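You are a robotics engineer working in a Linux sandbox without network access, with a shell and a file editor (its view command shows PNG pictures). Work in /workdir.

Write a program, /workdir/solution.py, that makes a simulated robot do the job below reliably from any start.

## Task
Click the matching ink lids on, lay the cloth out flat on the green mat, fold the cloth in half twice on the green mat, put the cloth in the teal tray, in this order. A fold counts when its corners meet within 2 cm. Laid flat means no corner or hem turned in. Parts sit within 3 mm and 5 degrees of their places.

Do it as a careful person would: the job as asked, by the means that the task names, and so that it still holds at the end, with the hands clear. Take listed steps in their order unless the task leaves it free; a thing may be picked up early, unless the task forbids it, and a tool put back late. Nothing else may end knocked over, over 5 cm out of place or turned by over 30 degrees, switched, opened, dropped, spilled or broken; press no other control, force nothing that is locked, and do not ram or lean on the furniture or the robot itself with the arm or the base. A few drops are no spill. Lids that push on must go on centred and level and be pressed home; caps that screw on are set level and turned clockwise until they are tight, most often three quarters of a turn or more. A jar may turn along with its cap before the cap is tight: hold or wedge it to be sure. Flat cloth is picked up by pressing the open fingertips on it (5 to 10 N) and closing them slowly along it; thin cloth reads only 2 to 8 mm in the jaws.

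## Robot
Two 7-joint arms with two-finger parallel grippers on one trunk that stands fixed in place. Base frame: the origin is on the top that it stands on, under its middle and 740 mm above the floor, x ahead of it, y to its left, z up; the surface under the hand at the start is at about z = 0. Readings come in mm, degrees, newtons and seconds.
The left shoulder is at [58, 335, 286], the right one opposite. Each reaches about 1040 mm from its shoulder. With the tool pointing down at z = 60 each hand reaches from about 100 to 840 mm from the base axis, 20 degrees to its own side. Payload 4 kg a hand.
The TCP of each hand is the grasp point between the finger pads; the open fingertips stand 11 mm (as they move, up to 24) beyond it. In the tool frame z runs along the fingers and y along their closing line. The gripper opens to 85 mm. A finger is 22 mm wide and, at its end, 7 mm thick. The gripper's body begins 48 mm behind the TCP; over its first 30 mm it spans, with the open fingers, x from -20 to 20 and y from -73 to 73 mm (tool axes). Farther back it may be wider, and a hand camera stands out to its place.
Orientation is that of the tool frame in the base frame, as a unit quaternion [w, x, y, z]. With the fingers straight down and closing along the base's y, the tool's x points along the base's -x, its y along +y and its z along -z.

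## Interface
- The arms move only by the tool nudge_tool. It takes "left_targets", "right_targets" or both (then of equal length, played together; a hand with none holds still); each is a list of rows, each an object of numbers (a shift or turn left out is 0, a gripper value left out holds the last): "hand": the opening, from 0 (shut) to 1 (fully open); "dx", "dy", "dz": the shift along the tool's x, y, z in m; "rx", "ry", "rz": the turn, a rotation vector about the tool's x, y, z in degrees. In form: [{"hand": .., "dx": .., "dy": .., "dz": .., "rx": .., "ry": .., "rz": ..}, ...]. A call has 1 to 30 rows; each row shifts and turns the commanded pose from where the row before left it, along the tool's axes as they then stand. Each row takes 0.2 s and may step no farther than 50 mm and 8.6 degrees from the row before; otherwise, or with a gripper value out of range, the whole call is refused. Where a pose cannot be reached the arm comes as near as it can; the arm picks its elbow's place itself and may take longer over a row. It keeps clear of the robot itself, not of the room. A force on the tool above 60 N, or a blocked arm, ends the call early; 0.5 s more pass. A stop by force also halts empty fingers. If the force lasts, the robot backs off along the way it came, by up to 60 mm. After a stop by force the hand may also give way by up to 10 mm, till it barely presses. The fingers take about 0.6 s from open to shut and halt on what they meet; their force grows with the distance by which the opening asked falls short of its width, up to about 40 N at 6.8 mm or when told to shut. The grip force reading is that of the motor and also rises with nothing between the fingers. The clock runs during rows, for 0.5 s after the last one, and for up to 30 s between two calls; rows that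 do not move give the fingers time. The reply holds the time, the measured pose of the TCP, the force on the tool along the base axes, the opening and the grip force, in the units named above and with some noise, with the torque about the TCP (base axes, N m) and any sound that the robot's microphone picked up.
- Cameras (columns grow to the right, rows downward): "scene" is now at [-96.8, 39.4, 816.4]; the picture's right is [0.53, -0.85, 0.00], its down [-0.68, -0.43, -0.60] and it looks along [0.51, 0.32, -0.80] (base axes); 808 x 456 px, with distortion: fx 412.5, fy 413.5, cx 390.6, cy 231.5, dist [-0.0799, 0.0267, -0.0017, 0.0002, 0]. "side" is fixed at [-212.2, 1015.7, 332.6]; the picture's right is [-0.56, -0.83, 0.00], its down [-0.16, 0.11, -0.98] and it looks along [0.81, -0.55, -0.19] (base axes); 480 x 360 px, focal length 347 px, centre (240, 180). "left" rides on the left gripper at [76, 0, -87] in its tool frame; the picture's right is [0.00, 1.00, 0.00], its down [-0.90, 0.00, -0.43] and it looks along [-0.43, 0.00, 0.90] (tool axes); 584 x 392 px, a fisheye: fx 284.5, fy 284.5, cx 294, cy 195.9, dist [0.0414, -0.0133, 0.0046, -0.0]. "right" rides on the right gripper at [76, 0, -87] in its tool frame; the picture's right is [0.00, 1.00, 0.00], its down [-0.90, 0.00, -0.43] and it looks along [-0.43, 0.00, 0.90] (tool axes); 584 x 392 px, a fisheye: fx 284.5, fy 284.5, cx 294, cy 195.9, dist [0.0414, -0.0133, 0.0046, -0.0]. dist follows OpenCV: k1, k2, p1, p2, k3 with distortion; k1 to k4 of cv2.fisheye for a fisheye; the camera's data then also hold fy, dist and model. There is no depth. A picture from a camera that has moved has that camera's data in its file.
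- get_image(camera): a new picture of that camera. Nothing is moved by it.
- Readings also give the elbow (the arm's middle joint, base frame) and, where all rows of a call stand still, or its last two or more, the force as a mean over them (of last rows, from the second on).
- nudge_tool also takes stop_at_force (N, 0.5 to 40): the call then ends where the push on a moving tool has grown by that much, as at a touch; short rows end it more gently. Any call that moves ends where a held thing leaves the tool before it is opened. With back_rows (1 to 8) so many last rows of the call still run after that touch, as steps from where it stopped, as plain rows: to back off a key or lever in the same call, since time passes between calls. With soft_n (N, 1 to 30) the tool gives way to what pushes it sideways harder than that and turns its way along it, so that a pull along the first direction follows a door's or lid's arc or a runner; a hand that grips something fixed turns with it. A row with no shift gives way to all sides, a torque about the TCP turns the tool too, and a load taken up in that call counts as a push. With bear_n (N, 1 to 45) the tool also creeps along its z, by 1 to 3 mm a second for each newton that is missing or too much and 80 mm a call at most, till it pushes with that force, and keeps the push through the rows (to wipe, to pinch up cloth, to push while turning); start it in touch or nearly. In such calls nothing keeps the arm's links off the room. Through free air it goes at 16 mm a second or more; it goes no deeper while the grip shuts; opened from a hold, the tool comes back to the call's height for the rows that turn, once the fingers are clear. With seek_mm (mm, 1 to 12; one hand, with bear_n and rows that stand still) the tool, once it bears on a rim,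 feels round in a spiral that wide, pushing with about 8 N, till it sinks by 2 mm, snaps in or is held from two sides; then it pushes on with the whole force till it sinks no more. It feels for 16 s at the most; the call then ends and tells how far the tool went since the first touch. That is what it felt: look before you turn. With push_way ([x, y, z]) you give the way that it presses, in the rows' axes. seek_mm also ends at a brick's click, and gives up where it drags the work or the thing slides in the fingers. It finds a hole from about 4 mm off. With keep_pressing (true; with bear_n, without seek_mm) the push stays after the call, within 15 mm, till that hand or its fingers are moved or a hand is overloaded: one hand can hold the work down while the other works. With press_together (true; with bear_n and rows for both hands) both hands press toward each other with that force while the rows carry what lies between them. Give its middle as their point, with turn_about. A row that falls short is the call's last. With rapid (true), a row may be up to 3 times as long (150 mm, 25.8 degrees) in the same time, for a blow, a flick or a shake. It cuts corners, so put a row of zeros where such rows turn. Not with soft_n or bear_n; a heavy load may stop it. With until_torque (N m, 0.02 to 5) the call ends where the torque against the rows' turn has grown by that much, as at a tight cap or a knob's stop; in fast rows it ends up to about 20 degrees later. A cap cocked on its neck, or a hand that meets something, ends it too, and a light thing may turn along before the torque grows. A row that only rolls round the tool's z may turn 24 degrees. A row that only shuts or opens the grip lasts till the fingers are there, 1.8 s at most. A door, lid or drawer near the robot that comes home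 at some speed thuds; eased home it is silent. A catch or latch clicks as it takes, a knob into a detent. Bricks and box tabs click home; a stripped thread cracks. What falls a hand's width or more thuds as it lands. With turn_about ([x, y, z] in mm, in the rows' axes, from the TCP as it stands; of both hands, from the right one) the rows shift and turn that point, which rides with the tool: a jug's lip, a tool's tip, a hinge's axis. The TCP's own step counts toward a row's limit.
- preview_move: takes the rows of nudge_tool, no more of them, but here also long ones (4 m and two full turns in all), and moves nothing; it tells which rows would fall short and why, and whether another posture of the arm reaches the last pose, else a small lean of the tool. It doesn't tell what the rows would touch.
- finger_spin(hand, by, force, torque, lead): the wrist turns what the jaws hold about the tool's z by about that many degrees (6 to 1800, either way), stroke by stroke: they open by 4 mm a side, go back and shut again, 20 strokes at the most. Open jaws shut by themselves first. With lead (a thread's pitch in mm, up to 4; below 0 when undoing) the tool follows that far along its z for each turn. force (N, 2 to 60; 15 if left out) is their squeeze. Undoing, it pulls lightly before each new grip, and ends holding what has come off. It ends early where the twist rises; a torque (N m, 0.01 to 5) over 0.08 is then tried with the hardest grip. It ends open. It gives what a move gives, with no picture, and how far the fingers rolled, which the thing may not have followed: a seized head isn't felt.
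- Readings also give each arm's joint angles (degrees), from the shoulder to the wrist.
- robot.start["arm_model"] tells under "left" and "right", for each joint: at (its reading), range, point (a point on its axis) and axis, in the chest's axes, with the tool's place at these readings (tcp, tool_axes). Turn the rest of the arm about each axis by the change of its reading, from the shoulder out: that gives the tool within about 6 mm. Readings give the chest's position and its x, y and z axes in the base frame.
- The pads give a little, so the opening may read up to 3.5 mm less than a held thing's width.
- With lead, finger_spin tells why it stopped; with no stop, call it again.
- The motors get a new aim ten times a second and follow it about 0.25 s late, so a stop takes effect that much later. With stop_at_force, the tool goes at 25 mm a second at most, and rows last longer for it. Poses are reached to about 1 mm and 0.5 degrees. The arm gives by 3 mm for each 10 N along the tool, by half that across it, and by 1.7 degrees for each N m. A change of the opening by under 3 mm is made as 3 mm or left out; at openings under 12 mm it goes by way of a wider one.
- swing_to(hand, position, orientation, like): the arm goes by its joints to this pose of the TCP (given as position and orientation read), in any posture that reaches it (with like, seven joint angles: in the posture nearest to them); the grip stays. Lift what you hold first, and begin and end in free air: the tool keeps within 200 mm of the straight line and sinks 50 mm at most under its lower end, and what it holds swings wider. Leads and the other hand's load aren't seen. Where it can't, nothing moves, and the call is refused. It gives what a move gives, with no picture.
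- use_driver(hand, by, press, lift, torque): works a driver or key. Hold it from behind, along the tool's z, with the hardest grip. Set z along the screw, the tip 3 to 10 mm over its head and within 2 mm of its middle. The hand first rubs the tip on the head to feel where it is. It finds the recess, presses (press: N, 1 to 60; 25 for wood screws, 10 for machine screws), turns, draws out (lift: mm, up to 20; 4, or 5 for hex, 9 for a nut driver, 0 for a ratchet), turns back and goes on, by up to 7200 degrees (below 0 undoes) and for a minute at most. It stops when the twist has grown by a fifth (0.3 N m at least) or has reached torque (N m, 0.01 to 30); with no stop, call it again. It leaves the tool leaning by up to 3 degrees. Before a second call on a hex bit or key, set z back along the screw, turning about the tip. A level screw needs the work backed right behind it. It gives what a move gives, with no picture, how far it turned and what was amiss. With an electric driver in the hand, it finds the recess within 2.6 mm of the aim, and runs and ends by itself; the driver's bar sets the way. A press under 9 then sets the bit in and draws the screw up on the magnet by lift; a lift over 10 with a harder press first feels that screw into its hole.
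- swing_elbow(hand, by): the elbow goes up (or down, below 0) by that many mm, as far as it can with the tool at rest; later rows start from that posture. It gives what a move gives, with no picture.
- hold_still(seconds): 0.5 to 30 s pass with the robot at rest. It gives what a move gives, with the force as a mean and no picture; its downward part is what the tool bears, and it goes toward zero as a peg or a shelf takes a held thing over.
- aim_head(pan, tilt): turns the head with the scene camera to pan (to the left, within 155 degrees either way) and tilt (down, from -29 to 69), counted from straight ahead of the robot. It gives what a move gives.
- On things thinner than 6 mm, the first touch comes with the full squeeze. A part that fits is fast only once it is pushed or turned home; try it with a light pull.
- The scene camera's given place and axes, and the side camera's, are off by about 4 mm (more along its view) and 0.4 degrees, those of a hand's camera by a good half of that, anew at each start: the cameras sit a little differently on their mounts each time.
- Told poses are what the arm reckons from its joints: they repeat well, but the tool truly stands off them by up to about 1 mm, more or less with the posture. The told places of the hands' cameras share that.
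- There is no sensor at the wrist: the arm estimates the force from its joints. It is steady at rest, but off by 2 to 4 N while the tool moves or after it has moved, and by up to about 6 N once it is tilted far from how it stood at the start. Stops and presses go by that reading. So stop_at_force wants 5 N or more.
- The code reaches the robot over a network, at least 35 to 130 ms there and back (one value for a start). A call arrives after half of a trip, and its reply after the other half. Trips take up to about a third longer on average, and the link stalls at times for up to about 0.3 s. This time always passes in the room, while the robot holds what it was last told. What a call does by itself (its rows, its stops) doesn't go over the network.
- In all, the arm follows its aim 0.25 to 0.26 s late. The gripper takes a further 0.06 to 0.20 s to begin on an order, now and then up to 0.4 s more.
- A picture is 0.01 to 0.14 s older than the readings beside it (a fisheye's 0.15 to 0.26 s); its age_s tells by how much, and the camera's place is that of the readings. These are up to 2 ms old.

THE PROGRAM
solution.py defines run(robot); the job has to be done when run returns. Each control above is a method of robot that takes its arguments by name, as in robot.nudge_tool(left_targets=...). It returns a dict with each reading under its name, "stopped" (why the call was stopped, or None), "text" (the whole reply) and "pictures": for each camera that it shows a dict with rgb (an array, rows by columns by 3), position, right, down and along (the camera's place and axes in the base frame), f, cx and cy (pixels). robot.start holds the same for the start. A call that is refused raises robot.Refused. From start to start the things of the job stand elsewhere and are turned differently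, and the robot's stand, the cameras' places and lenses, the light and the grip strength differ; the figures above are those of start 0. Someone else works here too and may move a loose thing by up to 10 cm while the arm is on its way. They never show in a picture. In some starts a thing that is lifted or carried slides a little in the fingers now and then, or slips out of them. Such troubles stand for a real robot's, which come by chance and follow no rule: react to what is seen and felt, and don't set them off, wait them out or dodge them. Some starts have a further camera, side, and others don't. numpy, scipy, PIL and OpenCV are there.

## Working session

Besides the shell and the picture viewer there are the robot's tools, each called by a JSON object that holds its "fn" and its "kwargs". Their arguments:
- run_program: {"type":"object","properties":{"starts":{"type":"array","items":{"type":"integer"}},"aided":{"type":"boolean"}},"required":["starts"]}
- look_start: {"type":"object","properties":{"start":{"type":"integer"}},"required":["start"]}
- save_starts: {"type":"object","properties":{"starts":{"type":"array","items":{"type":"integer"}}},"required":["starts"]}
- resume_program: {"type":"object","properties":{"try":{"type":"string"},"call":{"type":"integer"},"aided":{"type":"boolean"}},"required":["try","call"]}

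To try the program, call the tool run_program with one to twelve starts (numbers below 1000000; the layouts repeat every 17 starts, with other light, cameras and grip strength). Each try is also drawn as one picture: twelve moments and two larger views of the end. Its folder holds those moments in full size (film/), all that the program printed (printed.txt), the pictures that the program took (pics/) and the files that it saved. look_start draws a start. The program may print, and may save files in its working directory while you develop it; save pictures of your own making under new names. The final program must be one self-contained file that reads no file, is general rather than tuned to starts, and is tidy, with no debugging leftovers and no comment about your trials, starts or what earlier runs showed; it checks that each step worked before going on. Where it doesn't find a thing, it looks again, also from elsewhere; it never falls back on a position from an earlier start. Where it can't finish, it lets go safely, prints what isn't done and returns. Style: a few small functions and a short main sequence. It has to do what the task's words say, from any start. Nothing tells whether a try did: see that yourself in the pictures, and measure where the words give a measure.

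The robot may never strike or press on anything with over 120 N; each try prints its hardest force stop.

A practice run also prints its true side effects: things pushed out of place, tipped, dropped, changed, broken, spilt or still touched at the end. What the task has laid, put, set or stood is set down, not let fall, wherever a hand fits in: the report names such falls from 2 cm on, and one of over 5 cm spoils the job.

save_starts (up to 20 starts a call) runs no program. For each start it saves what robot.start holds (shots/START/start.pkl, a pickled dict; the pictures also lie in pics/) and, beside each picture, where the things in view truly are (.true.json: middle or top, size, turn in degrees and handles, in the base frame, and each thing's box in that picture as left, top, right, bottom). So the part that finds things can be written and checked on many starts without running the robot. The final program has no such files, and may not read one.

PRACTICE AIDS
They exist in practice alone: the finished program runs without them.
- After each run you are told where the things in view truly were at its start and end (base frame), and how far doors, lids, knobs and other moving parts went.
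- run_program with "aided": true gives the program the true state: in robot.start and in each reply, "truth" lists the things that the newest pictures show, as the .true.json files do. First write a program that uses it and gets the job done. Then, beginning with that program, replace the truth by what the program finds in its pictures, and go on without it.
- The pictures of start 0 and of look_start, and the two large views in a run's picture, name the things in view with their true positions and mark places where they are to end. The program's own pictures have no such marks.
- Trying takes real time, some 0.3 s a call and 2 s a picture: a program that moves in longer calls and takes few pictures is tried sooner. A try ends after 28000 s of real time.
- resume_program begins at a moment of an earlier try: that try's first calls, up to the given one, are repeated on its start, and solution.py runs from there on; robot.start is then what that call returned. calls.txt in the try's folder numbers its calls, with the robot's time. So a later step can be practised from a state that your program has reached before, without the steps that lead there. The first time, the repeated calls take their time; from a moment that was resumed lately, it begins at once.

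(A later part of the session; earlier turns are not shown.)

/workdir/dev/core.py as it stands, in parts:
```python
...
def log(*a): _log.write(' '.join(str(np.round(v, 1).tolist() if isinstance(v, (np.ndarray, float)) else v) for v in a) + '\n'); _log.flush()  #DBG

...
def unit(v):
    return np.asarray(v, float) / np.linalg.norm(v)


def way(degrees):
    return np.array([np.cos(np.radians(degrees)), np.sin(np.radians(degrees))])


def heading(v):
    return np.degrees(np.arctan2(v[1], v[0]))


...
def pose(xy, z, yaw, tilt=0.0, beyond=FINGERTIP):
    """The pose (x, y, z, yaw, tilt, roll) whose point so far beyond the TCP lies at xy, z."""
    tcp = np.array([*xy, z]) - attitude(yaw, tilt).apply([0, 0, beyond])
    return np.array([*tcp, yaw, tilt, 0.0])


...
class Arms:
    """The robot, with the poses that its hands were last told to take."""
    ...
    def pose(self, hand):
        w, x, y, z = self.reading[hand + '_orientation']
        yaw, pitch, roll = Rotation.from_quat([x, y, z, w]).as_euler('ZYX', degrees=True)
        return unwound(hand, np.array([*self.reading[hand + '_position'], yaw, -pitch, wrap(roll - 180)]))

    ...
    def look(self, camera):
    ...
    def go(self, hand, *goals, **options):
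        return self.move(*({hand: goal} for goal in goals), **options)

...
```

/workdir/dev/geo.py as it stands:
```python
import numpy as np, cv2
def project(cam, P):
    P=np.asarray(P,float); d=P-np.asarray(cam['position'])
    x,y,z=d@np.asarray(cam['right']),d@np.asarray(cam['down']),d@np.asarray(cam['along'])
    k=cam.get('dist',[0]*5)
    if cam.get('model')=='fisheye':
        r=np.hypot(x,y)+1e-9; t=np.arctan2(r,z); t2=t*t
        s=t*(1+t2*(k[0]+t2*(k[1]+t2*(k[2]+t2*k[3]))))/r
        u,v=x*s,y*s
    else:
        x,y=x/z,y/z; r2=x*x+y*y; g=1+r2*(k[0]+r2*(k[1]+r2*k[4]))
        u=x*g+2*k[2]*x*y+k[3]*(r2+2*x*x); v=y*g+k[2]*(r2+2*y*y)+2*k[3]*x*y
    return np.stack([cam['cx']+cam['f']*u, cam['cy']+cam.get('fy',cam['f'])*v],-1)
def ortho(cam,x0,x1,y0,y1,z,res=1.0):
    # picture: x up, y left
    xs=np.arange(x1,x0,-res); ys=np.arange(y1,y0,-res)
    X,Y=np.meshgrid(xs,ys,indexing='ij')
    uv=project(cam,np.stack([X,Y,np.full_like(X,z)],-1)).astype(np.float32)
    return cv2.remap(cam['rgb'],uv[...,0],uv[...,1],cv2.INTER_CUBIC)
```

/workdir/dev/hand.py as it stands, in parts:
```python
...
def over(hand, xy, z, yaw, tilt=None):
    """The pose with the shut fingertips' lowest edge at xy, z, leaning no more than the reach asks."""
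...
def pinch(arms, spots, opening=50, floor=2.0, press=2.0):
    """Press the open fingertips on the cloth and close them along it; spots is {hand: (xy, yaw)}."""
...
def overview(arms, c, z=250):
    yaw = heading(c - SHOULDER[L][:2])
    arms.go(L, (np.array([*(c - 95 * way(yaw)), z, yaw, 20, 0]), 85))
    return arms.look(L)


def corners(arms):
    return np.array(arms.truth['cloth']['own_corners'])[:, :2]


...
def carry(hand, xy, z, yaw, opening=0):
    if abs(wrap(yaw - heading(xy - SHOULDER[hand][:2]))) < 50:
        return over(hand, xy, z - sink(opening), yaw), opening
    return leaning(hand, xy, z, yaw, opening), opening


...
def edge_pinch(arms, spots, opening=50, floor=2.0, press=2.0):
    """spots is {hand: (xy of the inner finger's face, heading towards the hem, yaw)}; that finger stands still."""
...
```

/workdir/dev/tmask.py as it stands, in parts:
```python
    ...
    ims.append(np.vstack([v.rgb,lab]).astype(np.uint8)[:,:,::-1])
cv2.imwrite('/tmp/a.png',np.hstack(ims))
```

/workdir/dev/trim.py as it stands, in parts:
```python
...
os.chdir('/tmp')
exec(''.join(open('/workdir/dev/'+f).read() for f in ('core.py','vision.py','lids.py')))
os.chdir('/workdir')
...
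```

```bash
cd /workdir; grep -hE 'picture|GRIP|resync' runs/02[12]_start122/log.txt | cut -c1-160; cat > dev/crop.py <<'EOF'
# zoomed crops round the cloth: python3 dev/crop.py 'glob,glob' cols size [skip]
import sys,glob,pickle,os,numpy as np,cv2
sys.path.insert(0,'/workdir/dev')
from geo import project
ims=[]; S=int(sys.argv[3]); skip=int(sys.argv[4]) if len(sys.argv)>4 else 0
for f in [f for p in sys.argv[1].split(',') for f in sorted(glob.glob(p))[skip:]]:
    cam,truth,_=pickle.load(open(f,'rb')); c=truth['cloth']
    uv=project(cam,np.array(c['own_corners']+[c['centre']],float)); m=uv[-1]
    r=max(np.abs(uv-m).max()*1.25,70); s=S/(2*r)
    im=cv2.warpAffine(cam['rgb'][:,:,::-1],np.array([[s,0,S/2-s*m[0]],[0,s,S/2-s*m[1]]]),(S,S),flags=cv2.INTER_CUBIC)
    for i,q in enumerate(uv[:4]):
        pt=tuple(((q-m)*s+S/2).astype(int).tolist()); cv2.circle(im,pt,2,(0,0,255),-1); cv2.putText(im,str(i),(pt[0]+4,pt[1]),0,0.45,(0,0,255),1)
    lab=f.split('/')[-2][:3]+f.split('/')[-2][9:]+' '+os.path.basename(f)[4:-4]
    cv2.putText(im,lab,(4,16),0,0.5,(0,0,0),3); cv2.putText(im,lab,(4,16),0,0.5,(0,255,255),1); ims.append(im)
cols=min(int(sys.argv[2]),len(ims))
while len(ims)%cols: ims.append(ims[0]*0)
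cv2.imwrite('/tmp/a.png',np.vstack([np.hstack(ims[i:i+cols]) for i in range(0,len(ims),cols)]))
EOF
python3 dev/crop.py 'runs/021_start122/look*,runs/022_start122/look*' 5 370 1
```

```text
[1] picture left [[721.0, 632.0, 3.0], [530.0, 431.0, 4.0], [518.0, 443.0, 3.0], [717.0, 634.0, 3.0]] 0.5 19.0
   resync left [-4.3, 14.3, 22.8, 12.2, 4.0, -0.0]
   resync right [-67.0, 17.4, 33.3, -3.2, -11.0, -1.7]
GRIP [1.9]
[7] picture right [[721.0, 631.0, 3.0], [564.0, 516.0, 3.0], [678.0, 558.0, 31.0], [711.0, 630.0, 3.0]] 0.3 40.0
[9] picture right [[721.0, 631.0, 3.0], [563.0, 519.0, 3.0], [675.0, 560.0, 29.0], [711.0, 630.0, 3.0]] 0.3 40.0
[11] picture right [[721.0, 631.0, 3.0], [563.0, 519.0, 3.0], [676.0, 565.0, 32.0], [711.0, 630.0, 3.0]] 0.3 39.0
[14] picture left [[721.0, 631.0, 3.0], [563.0, 519.0, 3.0], [676.0, 565.0, 32.0], [711.0, 630.0, 3.0]] 0.3 39.0
[15] picture right [[721.0, 631.0, 3.0], [563.0, 519.0, 3.0], [676.0, 565.0, 32.0], [711.0, 630.0, 3.0]] 0.3 39.0
[1] picture left [[721.0, 632.0, 3.0], [530.0, 431.0, 4.0], [518.0, 443.0, 3.0], [717.0, 634.0, 3.0]] 0.5 19.0
   resync left [-7.7, 17.6, 24.4, 12.6, 3.8, -0.1]
   resync right [-71.5, 22.3, 37.7, -3.2, -10.2, -0.9]
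GRIP [2.3]
[7] picture right [[510.0, 442.0, 33.0], [550.0, 403.0, 275.0], [526.0, 410.0, 289.0], [547.0, 461.0, 36.0]] 0.1 295.0
[9] picture right [[518.0, 463.0, 9.0], [649.0, 502.0, 148.0], [623.0, 521.0, 168.0], [557.0, 476.0, 3.0]] 0.3 172.0
[11] picture right [[517.0, 462.0, 9.0], [564.0, 455.0, 6.0], [548.0, 463.0, 9.0], [557.0, 475.0, 3.0]] 0.3 44.0
[15] picture left [[517.0, 463.0, 7.0], [555.0, 460.0, 5.0], [541.0, 468.0, 5.0], [557.0, 475.0, 3.0]] 0.3 41.0
[16] picture right [[517.0, 463.0, 7.0], [555.0, 460.0, 5.0], [541.0, 468.0, 5.0], [557.0, 475.0, 3.0]] 0.3 41.0
```

View /tmp/a.png

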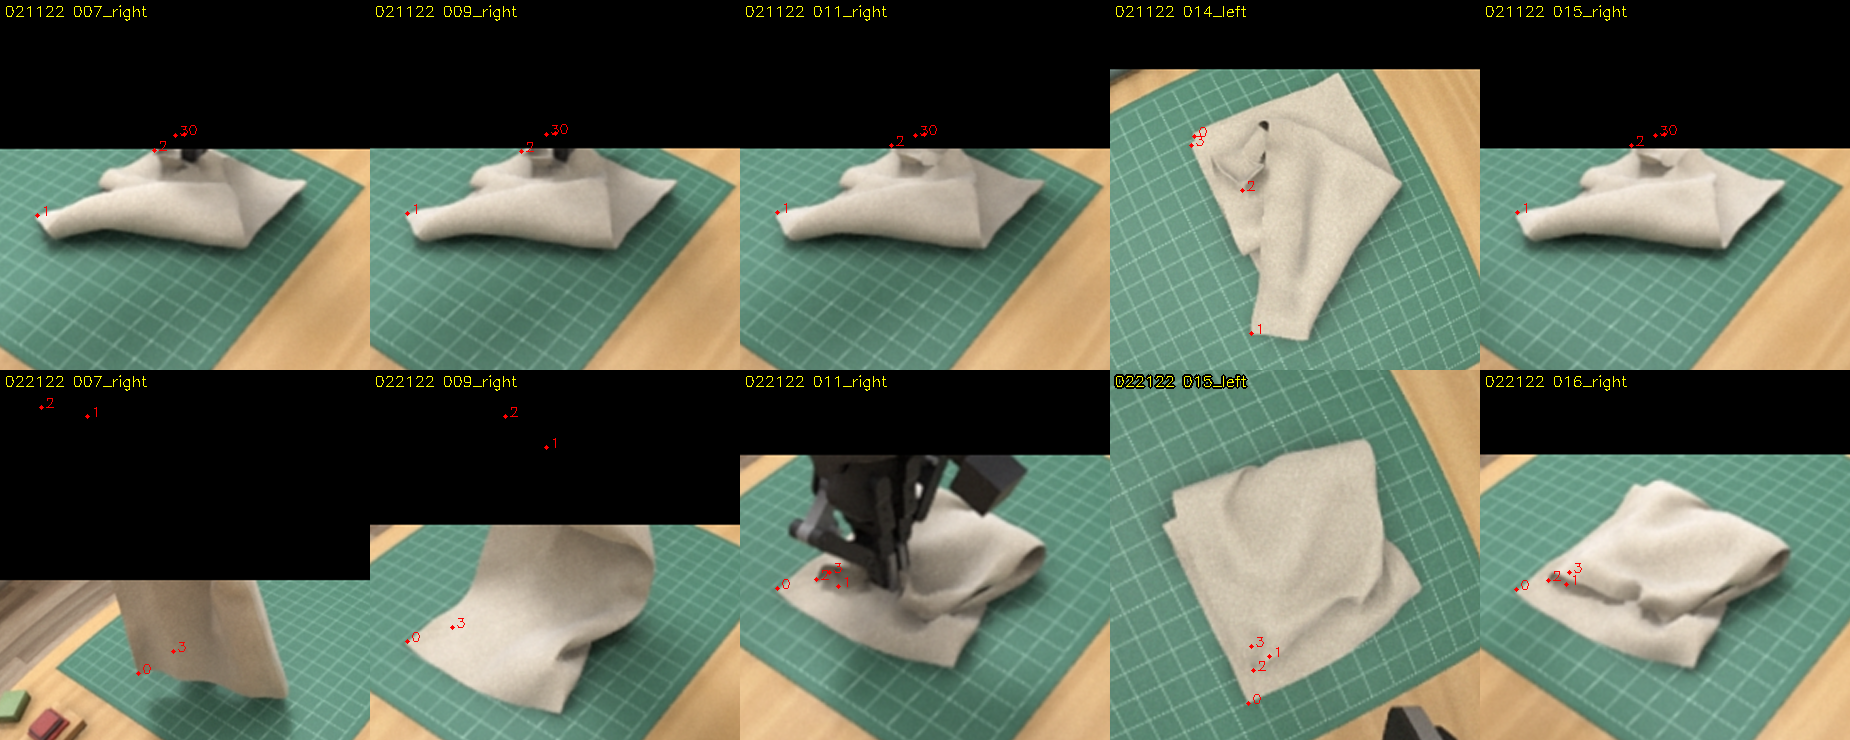

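```bash
cd /workdir; cat > dev/e7.py <<'EOF'

M = np.array([641., 535.]); T = np.array([822., 819.])
A = lambda a, bb: M + a * way(45) + bb * way(135)

def run(robot):
    b = Arms(robot)
    b.look(L)
    k = corners(b)
    hem0, hem1 = (k[1] + k[2]) / 2, (k[0] + k[3]) / 2
    e = unit(hem1 - hem0); n = np.array([-e[1], e[0]])
    P = {L: hem0 - INSET * n + BITE * e}
    yaw = heading(e) - 90
    b.go(L, over(L, P[L], 100, yaw))
    log('GRIP', edge_pinch(b, {L: (P[L], heading(-e), yaw)}, BITE + 10))
    b.look(L)
    at = lambda d, z, w=0: carry(L, P[L] + d * e, z, yaw, w)
    span = (hem1 - P[L]) @ e - SHORT
    b.go(L, *(at(span * (1 - np.cos(t)) / 2, 12 + H * np.sin(t)) for t in np.linspace(0, np.pi, 17)[1:]))
    b.look(L)
    b.go(L, at(span + 12, BRUSH, 24))
    b.go(L, at(span + 15 + 35, BRUSH, 30), step=10)
    b.look(L)
    b.go(L, at(span + 15 + 70, BRUSH, 30), step=10)
    b.look(L)
    b.go(L, at(span + 15 + 70, 70, 30))
    overview(b, M + 50 * way(20))
EOF
mk() { (cat dev/core.py dev/hand.py; echo "$1"; cat dev/e7.py) > solution.py; }; mk "BITE=43; INSET=24; SHORT=65; BRUSH=9; H=105"
```

```text
(no output)
```

{"fn": "resume_program", "kwargs": {"try": "019_start122", "call": 63, "aided": true}}

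```text
start 122: the program ran to its end; ended at 153 s after 16 calls; force stops 0; side effects: none; picture: runs/023_start122/film.png
truly, at the start (base frame, mm): ink pad block middle [356.0, 371.0, 13.0], turned -134.0 degrees; red ink pad lid middle [211.0, 338.0, 8.0], turned -61.0 degrees; green ink pad lid middle [330.0, 474.0, 8.0], turned -105.0 degrees; blue ink pad lid middle [279.0, 420.0, 8.0], turned 149.0 degrees; cloth middle [541.0, 203.0, 19.0], its own corners [[579.0, 148.0, 1.0], [493.0, 109.0, 1.0], [429.0, 236.0, 1.0], [623.0, 327.0, 4.0]], 33% lying open; green mat top [641.0, 535.0, 2.0], turned -135.0 degrees; cloth tray top [822.0, 819.0, 4.0], turned -135.0 degrees
truly, at the end (base frame, mm): ink pad block middle [356.0, 371.0, 13.0], turned -134.0 degrees; red ink pad lid middle [211.0, 338.0, 8.0], turned -61.0 degrees; green ink pad lid middle [330.0, 474.0, 8.0], turned -105.0 degrees; blue ink pad lid middle [279.0, 420.0, 8.0], turned 149.0 degrees; cloth middle [704.0, 530.0, 11.0], its own corners [[721.0, 632.0, 3.0], [621.0, 531.0, 20.0], [731.0, 637.0, 15.0], [717.0, 634.0, 4.0]], 28% lying open; green mat top [641.0, 535.0, 2.0], turned -135.0 degrees; cloth tray top [822.0, 819.0, 4.0], turned -135.0 degrees; teal tray middle [822.0, 819.0, 13.0], turned -135.0 degrees
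```

```bash
cd /workdir; mk() { (cat dev/core.py dev/hand.py; echo "$1"; cat dev/e7.py) > solution.py; }; mk "BITE=43; INSET=50; SHORT=65; BRUSH=9; H=105"
```

```text
(no output)
```

{"fn": "resume_program", "kwargs": {"try": "019_start122", "call": 63, "aided": true}}

```text
start 122: the program ran to its end; ended at 153 s after 16 calls; force stops 0; side effects: none; picture: runs/024_start122/film.png
truly, at the start (base frame, mm): ink pad block middle [356.0, 371.0, 13.0], turned -134.0 degrees; red ink pad lid middle [211.0, 338.0, 8.0], turned -61.0 degrees; green ink pad lid middle [330.0, 474.0, 8.0], turned -105.0 degrees; blue ink pad lid middle [279.0, 420.0, 8.0], turned 149.0 degrees; cloth middle [541.0, 203.0, 19.0], its own corners [[579.0, 148.0, 1.0], [493.0, 109.0, 1.0], [429.0, 236.0, 1.0], [623.0, 327.0, 4.0]], 33% lying open; green mat top [641.0, 535.0, 2.0], turned -135.0 degrees; cloth tray top [822.0, 819.0, 4.0], turned -135.0 degrees
truly, at the end (base frame, mm): ink pad block middle [356.0, 371.0, 13.0], turned -134.0 degrees; red ink pad lid middle [211.0, 338.0, 8.0], turned -61.0 degrees; green ink pad lid middle [330.0, 474.0, 8.0], turned -105.0 degrees; blue ink pad lid middle [279.0, 420.0, 8.0], turned 149.0 degrees; cloth middle [744.0, 566.0, 15.0], its own corners [[721.0, 631.0, 3.0], [736.0, 635.0, 48.0], [774.0, 680.0, 33.0], [703.0, 625.0, 5.0]], 22% lying open; green mat top [641.0, 535.0, 2.0], turned -135.0 degrees; cloth tray top [822.0, 819.0, 4.0], turned -135.0 degrees; teal tray middle [822.0, 819.0, 13.0], turned -135.0 degrees
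```

```bash
cd /workdir; grep -hE 'picture|GRIP|resync' runs/02[34]_start122/log.txt | cut -c1-160; python3 dev/crop.py 'runs/023_start122/look*,runs/024_start122/look*' 5 370 1
```

```text
[1] picture left [[721.0, 632.0, 3.0], [530.0, 431.0, 4.0], [518.0, 443.0, 3.0], [717.0, 634.0, 3.0]] 0.5 19.0
GRIP [8.4]
[6] picture left [[721.0, 632.0, 3.0], [568.0, 453.0, 18.0], [546.0, 459.0, 33.0], [717.0, 633.0, 3.0]] 0.5 33.0
[8] picture left [[721.0, 632.0, 3.0], [613.0, 527.0, 9.0], [664.0, 579.0, 40.0], [717.0, 633.0, 3.0]] 0.3 44.0
[11] picture left [[721.0, 632.0, 3.0], [624.0, 535.0, 24.0], [718.0, 632.0, 29.0], [717.0, 634.0, 4.0]] 0.3 52.0
[13] picture left [[721.0, 632.0, 3.0], [622.0, 532.0, 22.0], [732.0, 639.0, 6.0], [717.0, 634.0, 4.0]] 0.3 52.0
[16] picture left [[721.0, 632.0, 3.0], [621.0, 531.0, 20.0], [731.0, 637.0, 15.0], [717.0, 634.0, 4.0]] 0.3 52.0
[1] picture left [[721.0, 632.0, 3.0], [530.0, 431.0, 4.0], [518.0, 443.0, 3.0], [717.0, 634.0, 3.0]] 0.5 19.0
GRIP [3.4]
[6] picture left [[721.0, 632.0, 3.0], [557.0, 430.0, 10.0], [537.0, 449.0, 34.0], [708.0, 627.0, 4.0]] 0.4 35.0
[8] picture left [[721.0, 631.0, 3.0], [672.0, 555.0, 17.0], [657.0, 568.0, 43.0], [701.0, 623.0, 3.0]] 0.2 55.0
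[11] picture left [[721.0, 632.0, 3.0], [704.0, 593.0, 29.0], [720.0, 656.0, 27.0], [701.0, 624.0, 4.0]] 0.2 46.0
[13] picture left [[721.0, 631.0, 3.0], [730.0, 621.0, 29.0], [769.0, 677.0, 34.0], [703.0, 625.0, 5.0]] 0.2 45.0
[16] picture left [[721.0, 631.0, 3.0], [736.0, 635.0, 48.0], [774.0, 680.0, 33.0], [703.0, 625.0, 5.0]] 0.2 55.0
```

View /tmp/a.png

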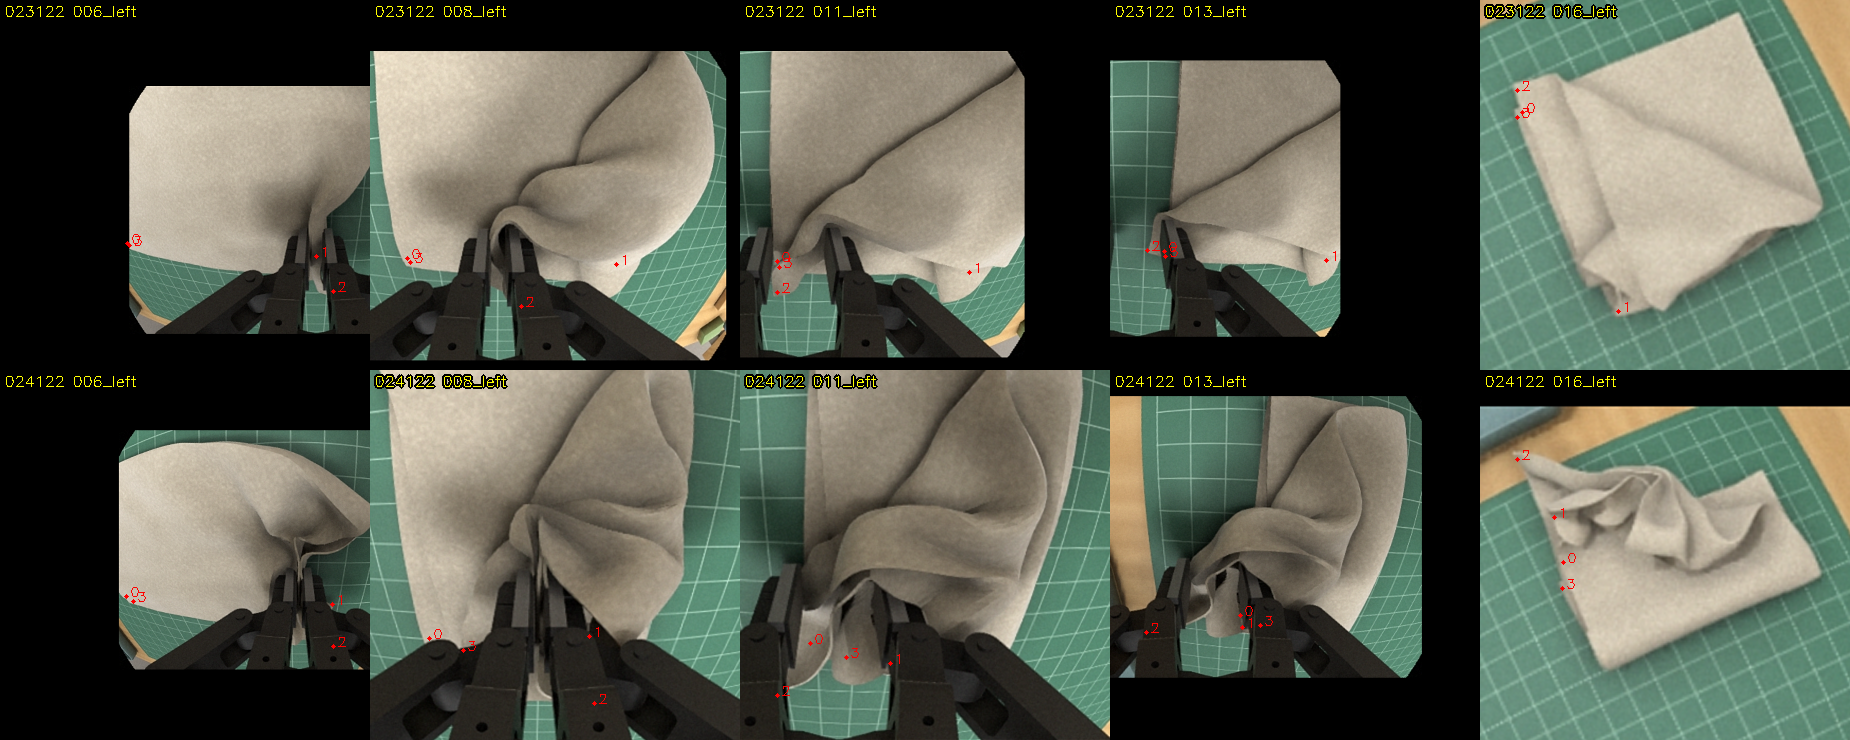

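```bash
cd /workdir; cat > dev/e7.py <<'EOF'

M = np.array([641., 535.]); T = np.array([822., 819.])
A = lambda a, bb: M + a * way(45) + bb * way(135)

def run(robot):
    b = Arms(robot)
    b.look(L)
    k = corners(b)
    hem0, hem1 = (k[1] + k[2]) / 2, (k[0] + k[3]) / 2
    e = unit(hem1 - hem0); n = np.array([-e[1], e[0]])
    mid = (hem0 + hem1) / 2
    yaw = heading(e) - 90
    C = mid - CREASE * n
    b.go(L, over(L, C, 100, yaw))
    log('GRIP', pinch(b, {L: (C, yaw)}, W1, floor=3))
    b.look(L)
    b.go(L, carry(L, C + PULL * n, LIFT, yaw), step=15)
    b.look('side')
    b.go(L, carry(L, C, 10, yaw), step=15)
    b.go(L, carry(L, C, 10, yaw, 40))
    b.go(L, carry(L, C, 80, yaw, 40))
    overview(b, M)
    P = {L: mid - 72 * n}
    b.go(L, over(L, P[L], 100, yaw))
    log('GRIP', pinch(b, {L: (P[L], yaw)}, W2, floor=3))
    b.look(L)
    at = lambda d, z, w=0: carry(L, P[L] + d * e, z, yaw, w)
    b.go(L, at(0, 60), at(60, 160), step=30)
    b.look('side')
    b.go(L, at(60, 135), at(0, 105), at(-80, 45), at(-110, 12), step=20)
    b.go(L, at(-110, 12, 40))
    b.go(L, at(-120, 70, 40))
    overview(b, M)
EOF
mk() { (cat dev/core.py dev/hand.py; echo "$1"; cat dev/e7.py) > solution.py; }; mk "CREASE=138; W1=75; W2=75; LIFT=60; PULL=15"
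```

```text
(no output)
```

{"fn": "resume_program", "kwargs": {"try": "019_start122", "call": 63, "aided": true}}

```text
start 122: the program ran to its end; ended at 178 s after 25 calls; force stops 0; side effects: none; picture: runs/025_start122/film.png
truly, at the start (base frame, mm): ink pad block middle [356.0, 371.0, 13.0], turned -134.0 degrees; red ink pad lid middle [211.0, 338.0, 8.0], turned -61.0 degrees; green ink pad lid middle [330.0, 474.0, 8.0], turned -105.0 degrees; blue ink pad lid middle [279.0, 420.0, 8.0], turned 149.0 degrees; cloth middle [541.0, 203.0, 19.0], its own corners [[579.0, 148.0, 1.0], [493.0, 109.0, 1.0], [429.0, 236.0, 1.0], [623.0, 327.0, 4.0]], 33% lying open; green mat top [641.0, 535.0, 2.0], turned -135.0 degrees; cloth tray top [822.0, 819.0, 4.0], turned -135.0 degrees
truly, at the end (base frame, mm): ink pad block middle [356.0, 371.0, 13.0], turned -134.0 degrees; red ink pad lid middle [211.0, 338.0, 8.0], turned -61.0 degrees; green ink pad lid middle [330.0, 474.0, 8.0], turned -105.0 degrees; blue ink pad lid middle [279.0, 420.0, 8.0], turned 149.0 degrees; cloth middle [620.0, 419.0, 12.0], its own corners [[634.0, 521.0, 3.0], [632.0, 517.0, 3.0], [605.0, 504.0, 3.0], [648.0, 493.0, 11.0]], 25% lying open; green mat top [641.0, 535.0, 2.0], turned -135.0 degrees; cloth tray top [822.0, 819.0, 4.0], turned -135.0 degrees
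```

```bash
cd /workdir; grep -hE 'picture|GRIP|resync' runs/025_start122/log.txt | cut -c1-160; python3 dev/crop.py 'runs/025_start122/look*' 4 420 0
```

```text
[1] picture left [[721.0, 632.0, 3.0], [530.0, 431.0, 4.0], [518.0, 443.0, 3.0], [717.0, 634.0, 3.0]] 0.5 19.0
GRIP [6.8]
[6] picture left [[731.0, 620.0, 3.0], [549.0, 418.0, 4.0], [536.0, 429.0, 3.0], [731.0, 612.0, 5.0]] 0.4 34.0
[8] picture side [[736.0, 607.0, 3.0], [554.0, 416.0, 3.0], [541.0, 425.0, 3.0], [734.0, 599.0, 5.0]] 0.4 86.0
[13] picture left [[735.0, 606.0, 3.0], [553.0, 417.0, 4.0], [540.0, 428.0, 3.0], [733.0, 599.0, 5.0]] 0.4 42.0
GRIP [3.0]
[18] picture left [[721.0, 596.0, 3.0], [564.0, 429.0, 4.0], [572.0, 446.0, 18.0], [720.0, 569.0, 7.0]] 0.3 53.0
[20] picture side [[675.0, 569.0, 50.0], [672.0, 559.0, 47.0], [656.0, 568.0, 70.0], [699.0, 551.0, 72.0]] 0.1 209.0
[25] picture left [[634.0, 521.0, 3.0], [632.0, 517.0, 3.0], [605.0, 504.0, 3.0], [648.0, 493.0, 11.0]] 0.2 42.0
```

View /tmp/a.png

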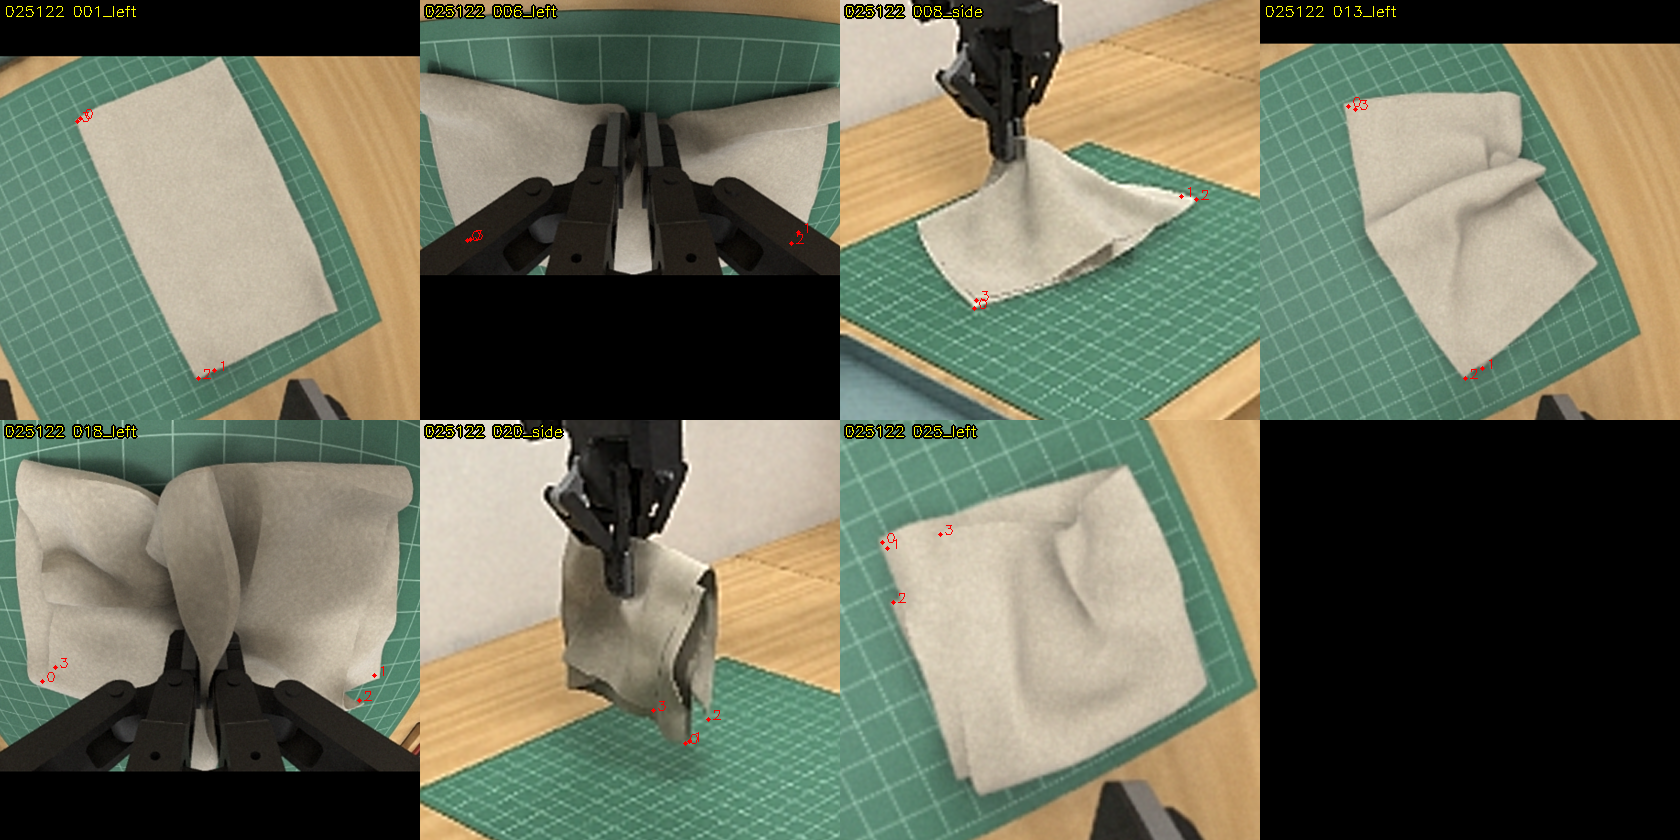

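```bash
cd /workdir; sed -n 76p runs/025_start122/calls.txt; cat > dev/e7.py <<'EOF'

M = np.array([641., 535.]); T = np.array([822., 819.])
A = lambda a, bb: M + a * way(45) + bb * way(135)

def run(robot):
    b = Arms(robot)
    b.look(L)
    hem0, hem1 = np.array([524., 437.]), np.array([719., 633.])
    e = unit(hem1 - hem0); n = np.array([-e[1], e[0]])
    mid = (hem0 + hem1) / 2
    yaw = heading(e) - 90
    P = {L: mid - 75 * n}
    b.go(L, over(L, P[L], 100, yaw))
    log('GRIP', pinch(b, {L: (P[L], yaw)}, W2, floor=HOVER, press=0))
    b.look(L)
    at = lambda d, z, w=0: carry(L, P[L] + d * e, z, yaw, w)
    b.go(L, at(0, 60), at(-100, 160), step=30)
    b.look('side')
    b.go(L, at(-110, 135), at(-50, 105), at(20, 45), at(40, 12), step=20)
    b.go(L, at(40, 12, 40))
    b.go(L, at(45, 70, 40))
    overview(b, M)
    k = corners(b)
    crease = P[L] + (40 + 12) * e
    Q = crease - BITE * e
    b.go(L, over(L, Q, 100, yaw))
    log('GRIP', edge_pinch(b, {L: (Q, heading(e), yaw)}, BITE + 20))
    b.look(L)
    b.go(L, carry(L, Q, 60, yaw), carry(L, Q - 30 * e, 180, yaw), step=30)
    b.look('side')
    u = way(45)
    b.go(L, carry(L, T - 100 * u, 190, 45), carry(L, T + 85 * u, 170, 135), step=30)
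    b.look('side')
    b.go(L, carry(L, T + 85 * u, 135, 135), carry(L, T + 25 * u, 110, 135), carry(L, T - 45 * u, 50, 135), carry(L, T - 62 * u, 16, 135), step=20)
    b.go(L, carry(L, T - 62 * u, 16, 135, 30))
    b.go(L, carry(L, T - 62 * u, 100, 135, 30))
    b.go(L, pose((760, 660), 260, 40, 35)); b.look(L)
EOF
mk() { (cat dev/core.py dev/hand.py; echo "$1"; cat dev/e7.py) > solution.py; }; mk "W2=60; HOVER=7; BITE=35"
```

```text
76 157.0 s get_image
```

{"fn": "resume_program", "kwargs": {"try": "025_start122", "call": 76, "aided": true}}

```text
start 122: the program ran to its end; ended at 226 s after 27 calls; force stops 0; side effects: none; picture: runs/026_start122/film.png
truly, at the start (base frame, mm): ink pad block middle [356.0, 371.0, 13.0], turned -134.0 degrees; red ink pad lid middle [211.0, 338.0, 8.0], turned -61.0 degrees; green ink pad lid middle [330.0, 474.0, 8.0], turned -105.0 degrees; blue ink pad lid middle [279.0, 420.0, 8.0], turned 149.0 degrees; cloth middle [541.0, 203.0, 19.0], its own corners [[579.0, 148.0, 1.0], [493.0, 109.0, 1.0], [429.0, 236.0, 1.0], [623.0, 327.0, 4.0]], 33% lying open; green mat top [641.0, 535.0, 2.0], turned -135.0 degrees; cloth tray top [822.0, 819.0, 4.0], turned -135.0 degrees
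truly, at the end (base frame, mm): ink pad block middle [356.0, 371.0, 13.0], turned -134.0 degrees; red ink pad lid middle [211.0, 338.0, 8.0], turned -61.0 degrees; green ink pad lid middle [330.0, 474.0, 8.0], turned -105.0 degrees; blue ink pad lid middle [279.0, 420.0, 8.0], turned 149.0 degrees; cloth middle [789.0, 788.0, 20.0], its own corners [[844.0, 803.0, 5.0], [861.0, 803.0, 5.0], [888.0, 790.0, 5.0], [829.0, 797.0, 5.0]], 24% lying open; green mat top [641.0, 535.0, 2.0], turned -135.0 degrees; cloth tray top [822.0, 819.0, 4.0], turned -135.0 degrees; teal tray middle [822.0, 819.0, 13.0], turned -135.0 degrees
```

```bash
cd /workdir; grep -hE 'picture|GRIP|resync' runs/026_start122/log.txt | cut -c1-160; python3 dev/crop.py 'runs/026_start122/look*' 4 420 0
```

```text
[1] picture left [[735.0, 606.0, 3.0], [553.0, 417.0, 4.0], [540.0, 428.0, 3.0], [733.0, 599.0, 5.0]] 0.4 42.0
GRIP [3.4]
[6] picture left [[726.0, 597.0, 3.0], [560.0, 431.0, 4.0], [550.0, 450.0, 3.0], [723.0, 578.0, 8.0]] 0.4 48.0
[8] picture side [[584.0, 461.0, 43.0], [564.0, 444.0, 41.0], [539.0, 431.0, 51.0], [593.0, 456.0, 62.0]] 0.1 198.0
[13] picture left [[588.0, 481.0, 3.0], [584.0, 468.0, 7.0], [576.0, 479.0, 3.0], [631.0, 499.0, 3.0]] 0.2 60.0
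GRIP [3.4]
[18] picture left [[589.0, 483.0, 3.0], [584.0, 471.0, 7.0], [577.0, 482.0, 3.0], [633.0, 499.0, 3.0]] 0.2 67.0
[20] picture side [[651.0, 508.0, 83.0], [638.0, 504.0, 84.0], [619.0, 510.0, 86.0], [660.0, 487.0, 103.0]] 0.1 239.0
[22] picture side [[897.0, 859.0, 77.0], [913.0, 856.0, 82.0], [945.0, 854.0, 93.0], [902.0, 883.0, 95.0]] 0.2 207.0
[27] picture left [[844.0, 803.0, 5.0], [861.0, 803.0, 5.0], [888.0, 790.0, 5.0], [829.0, 797.0, 5.0]] 0.2 51.0
```

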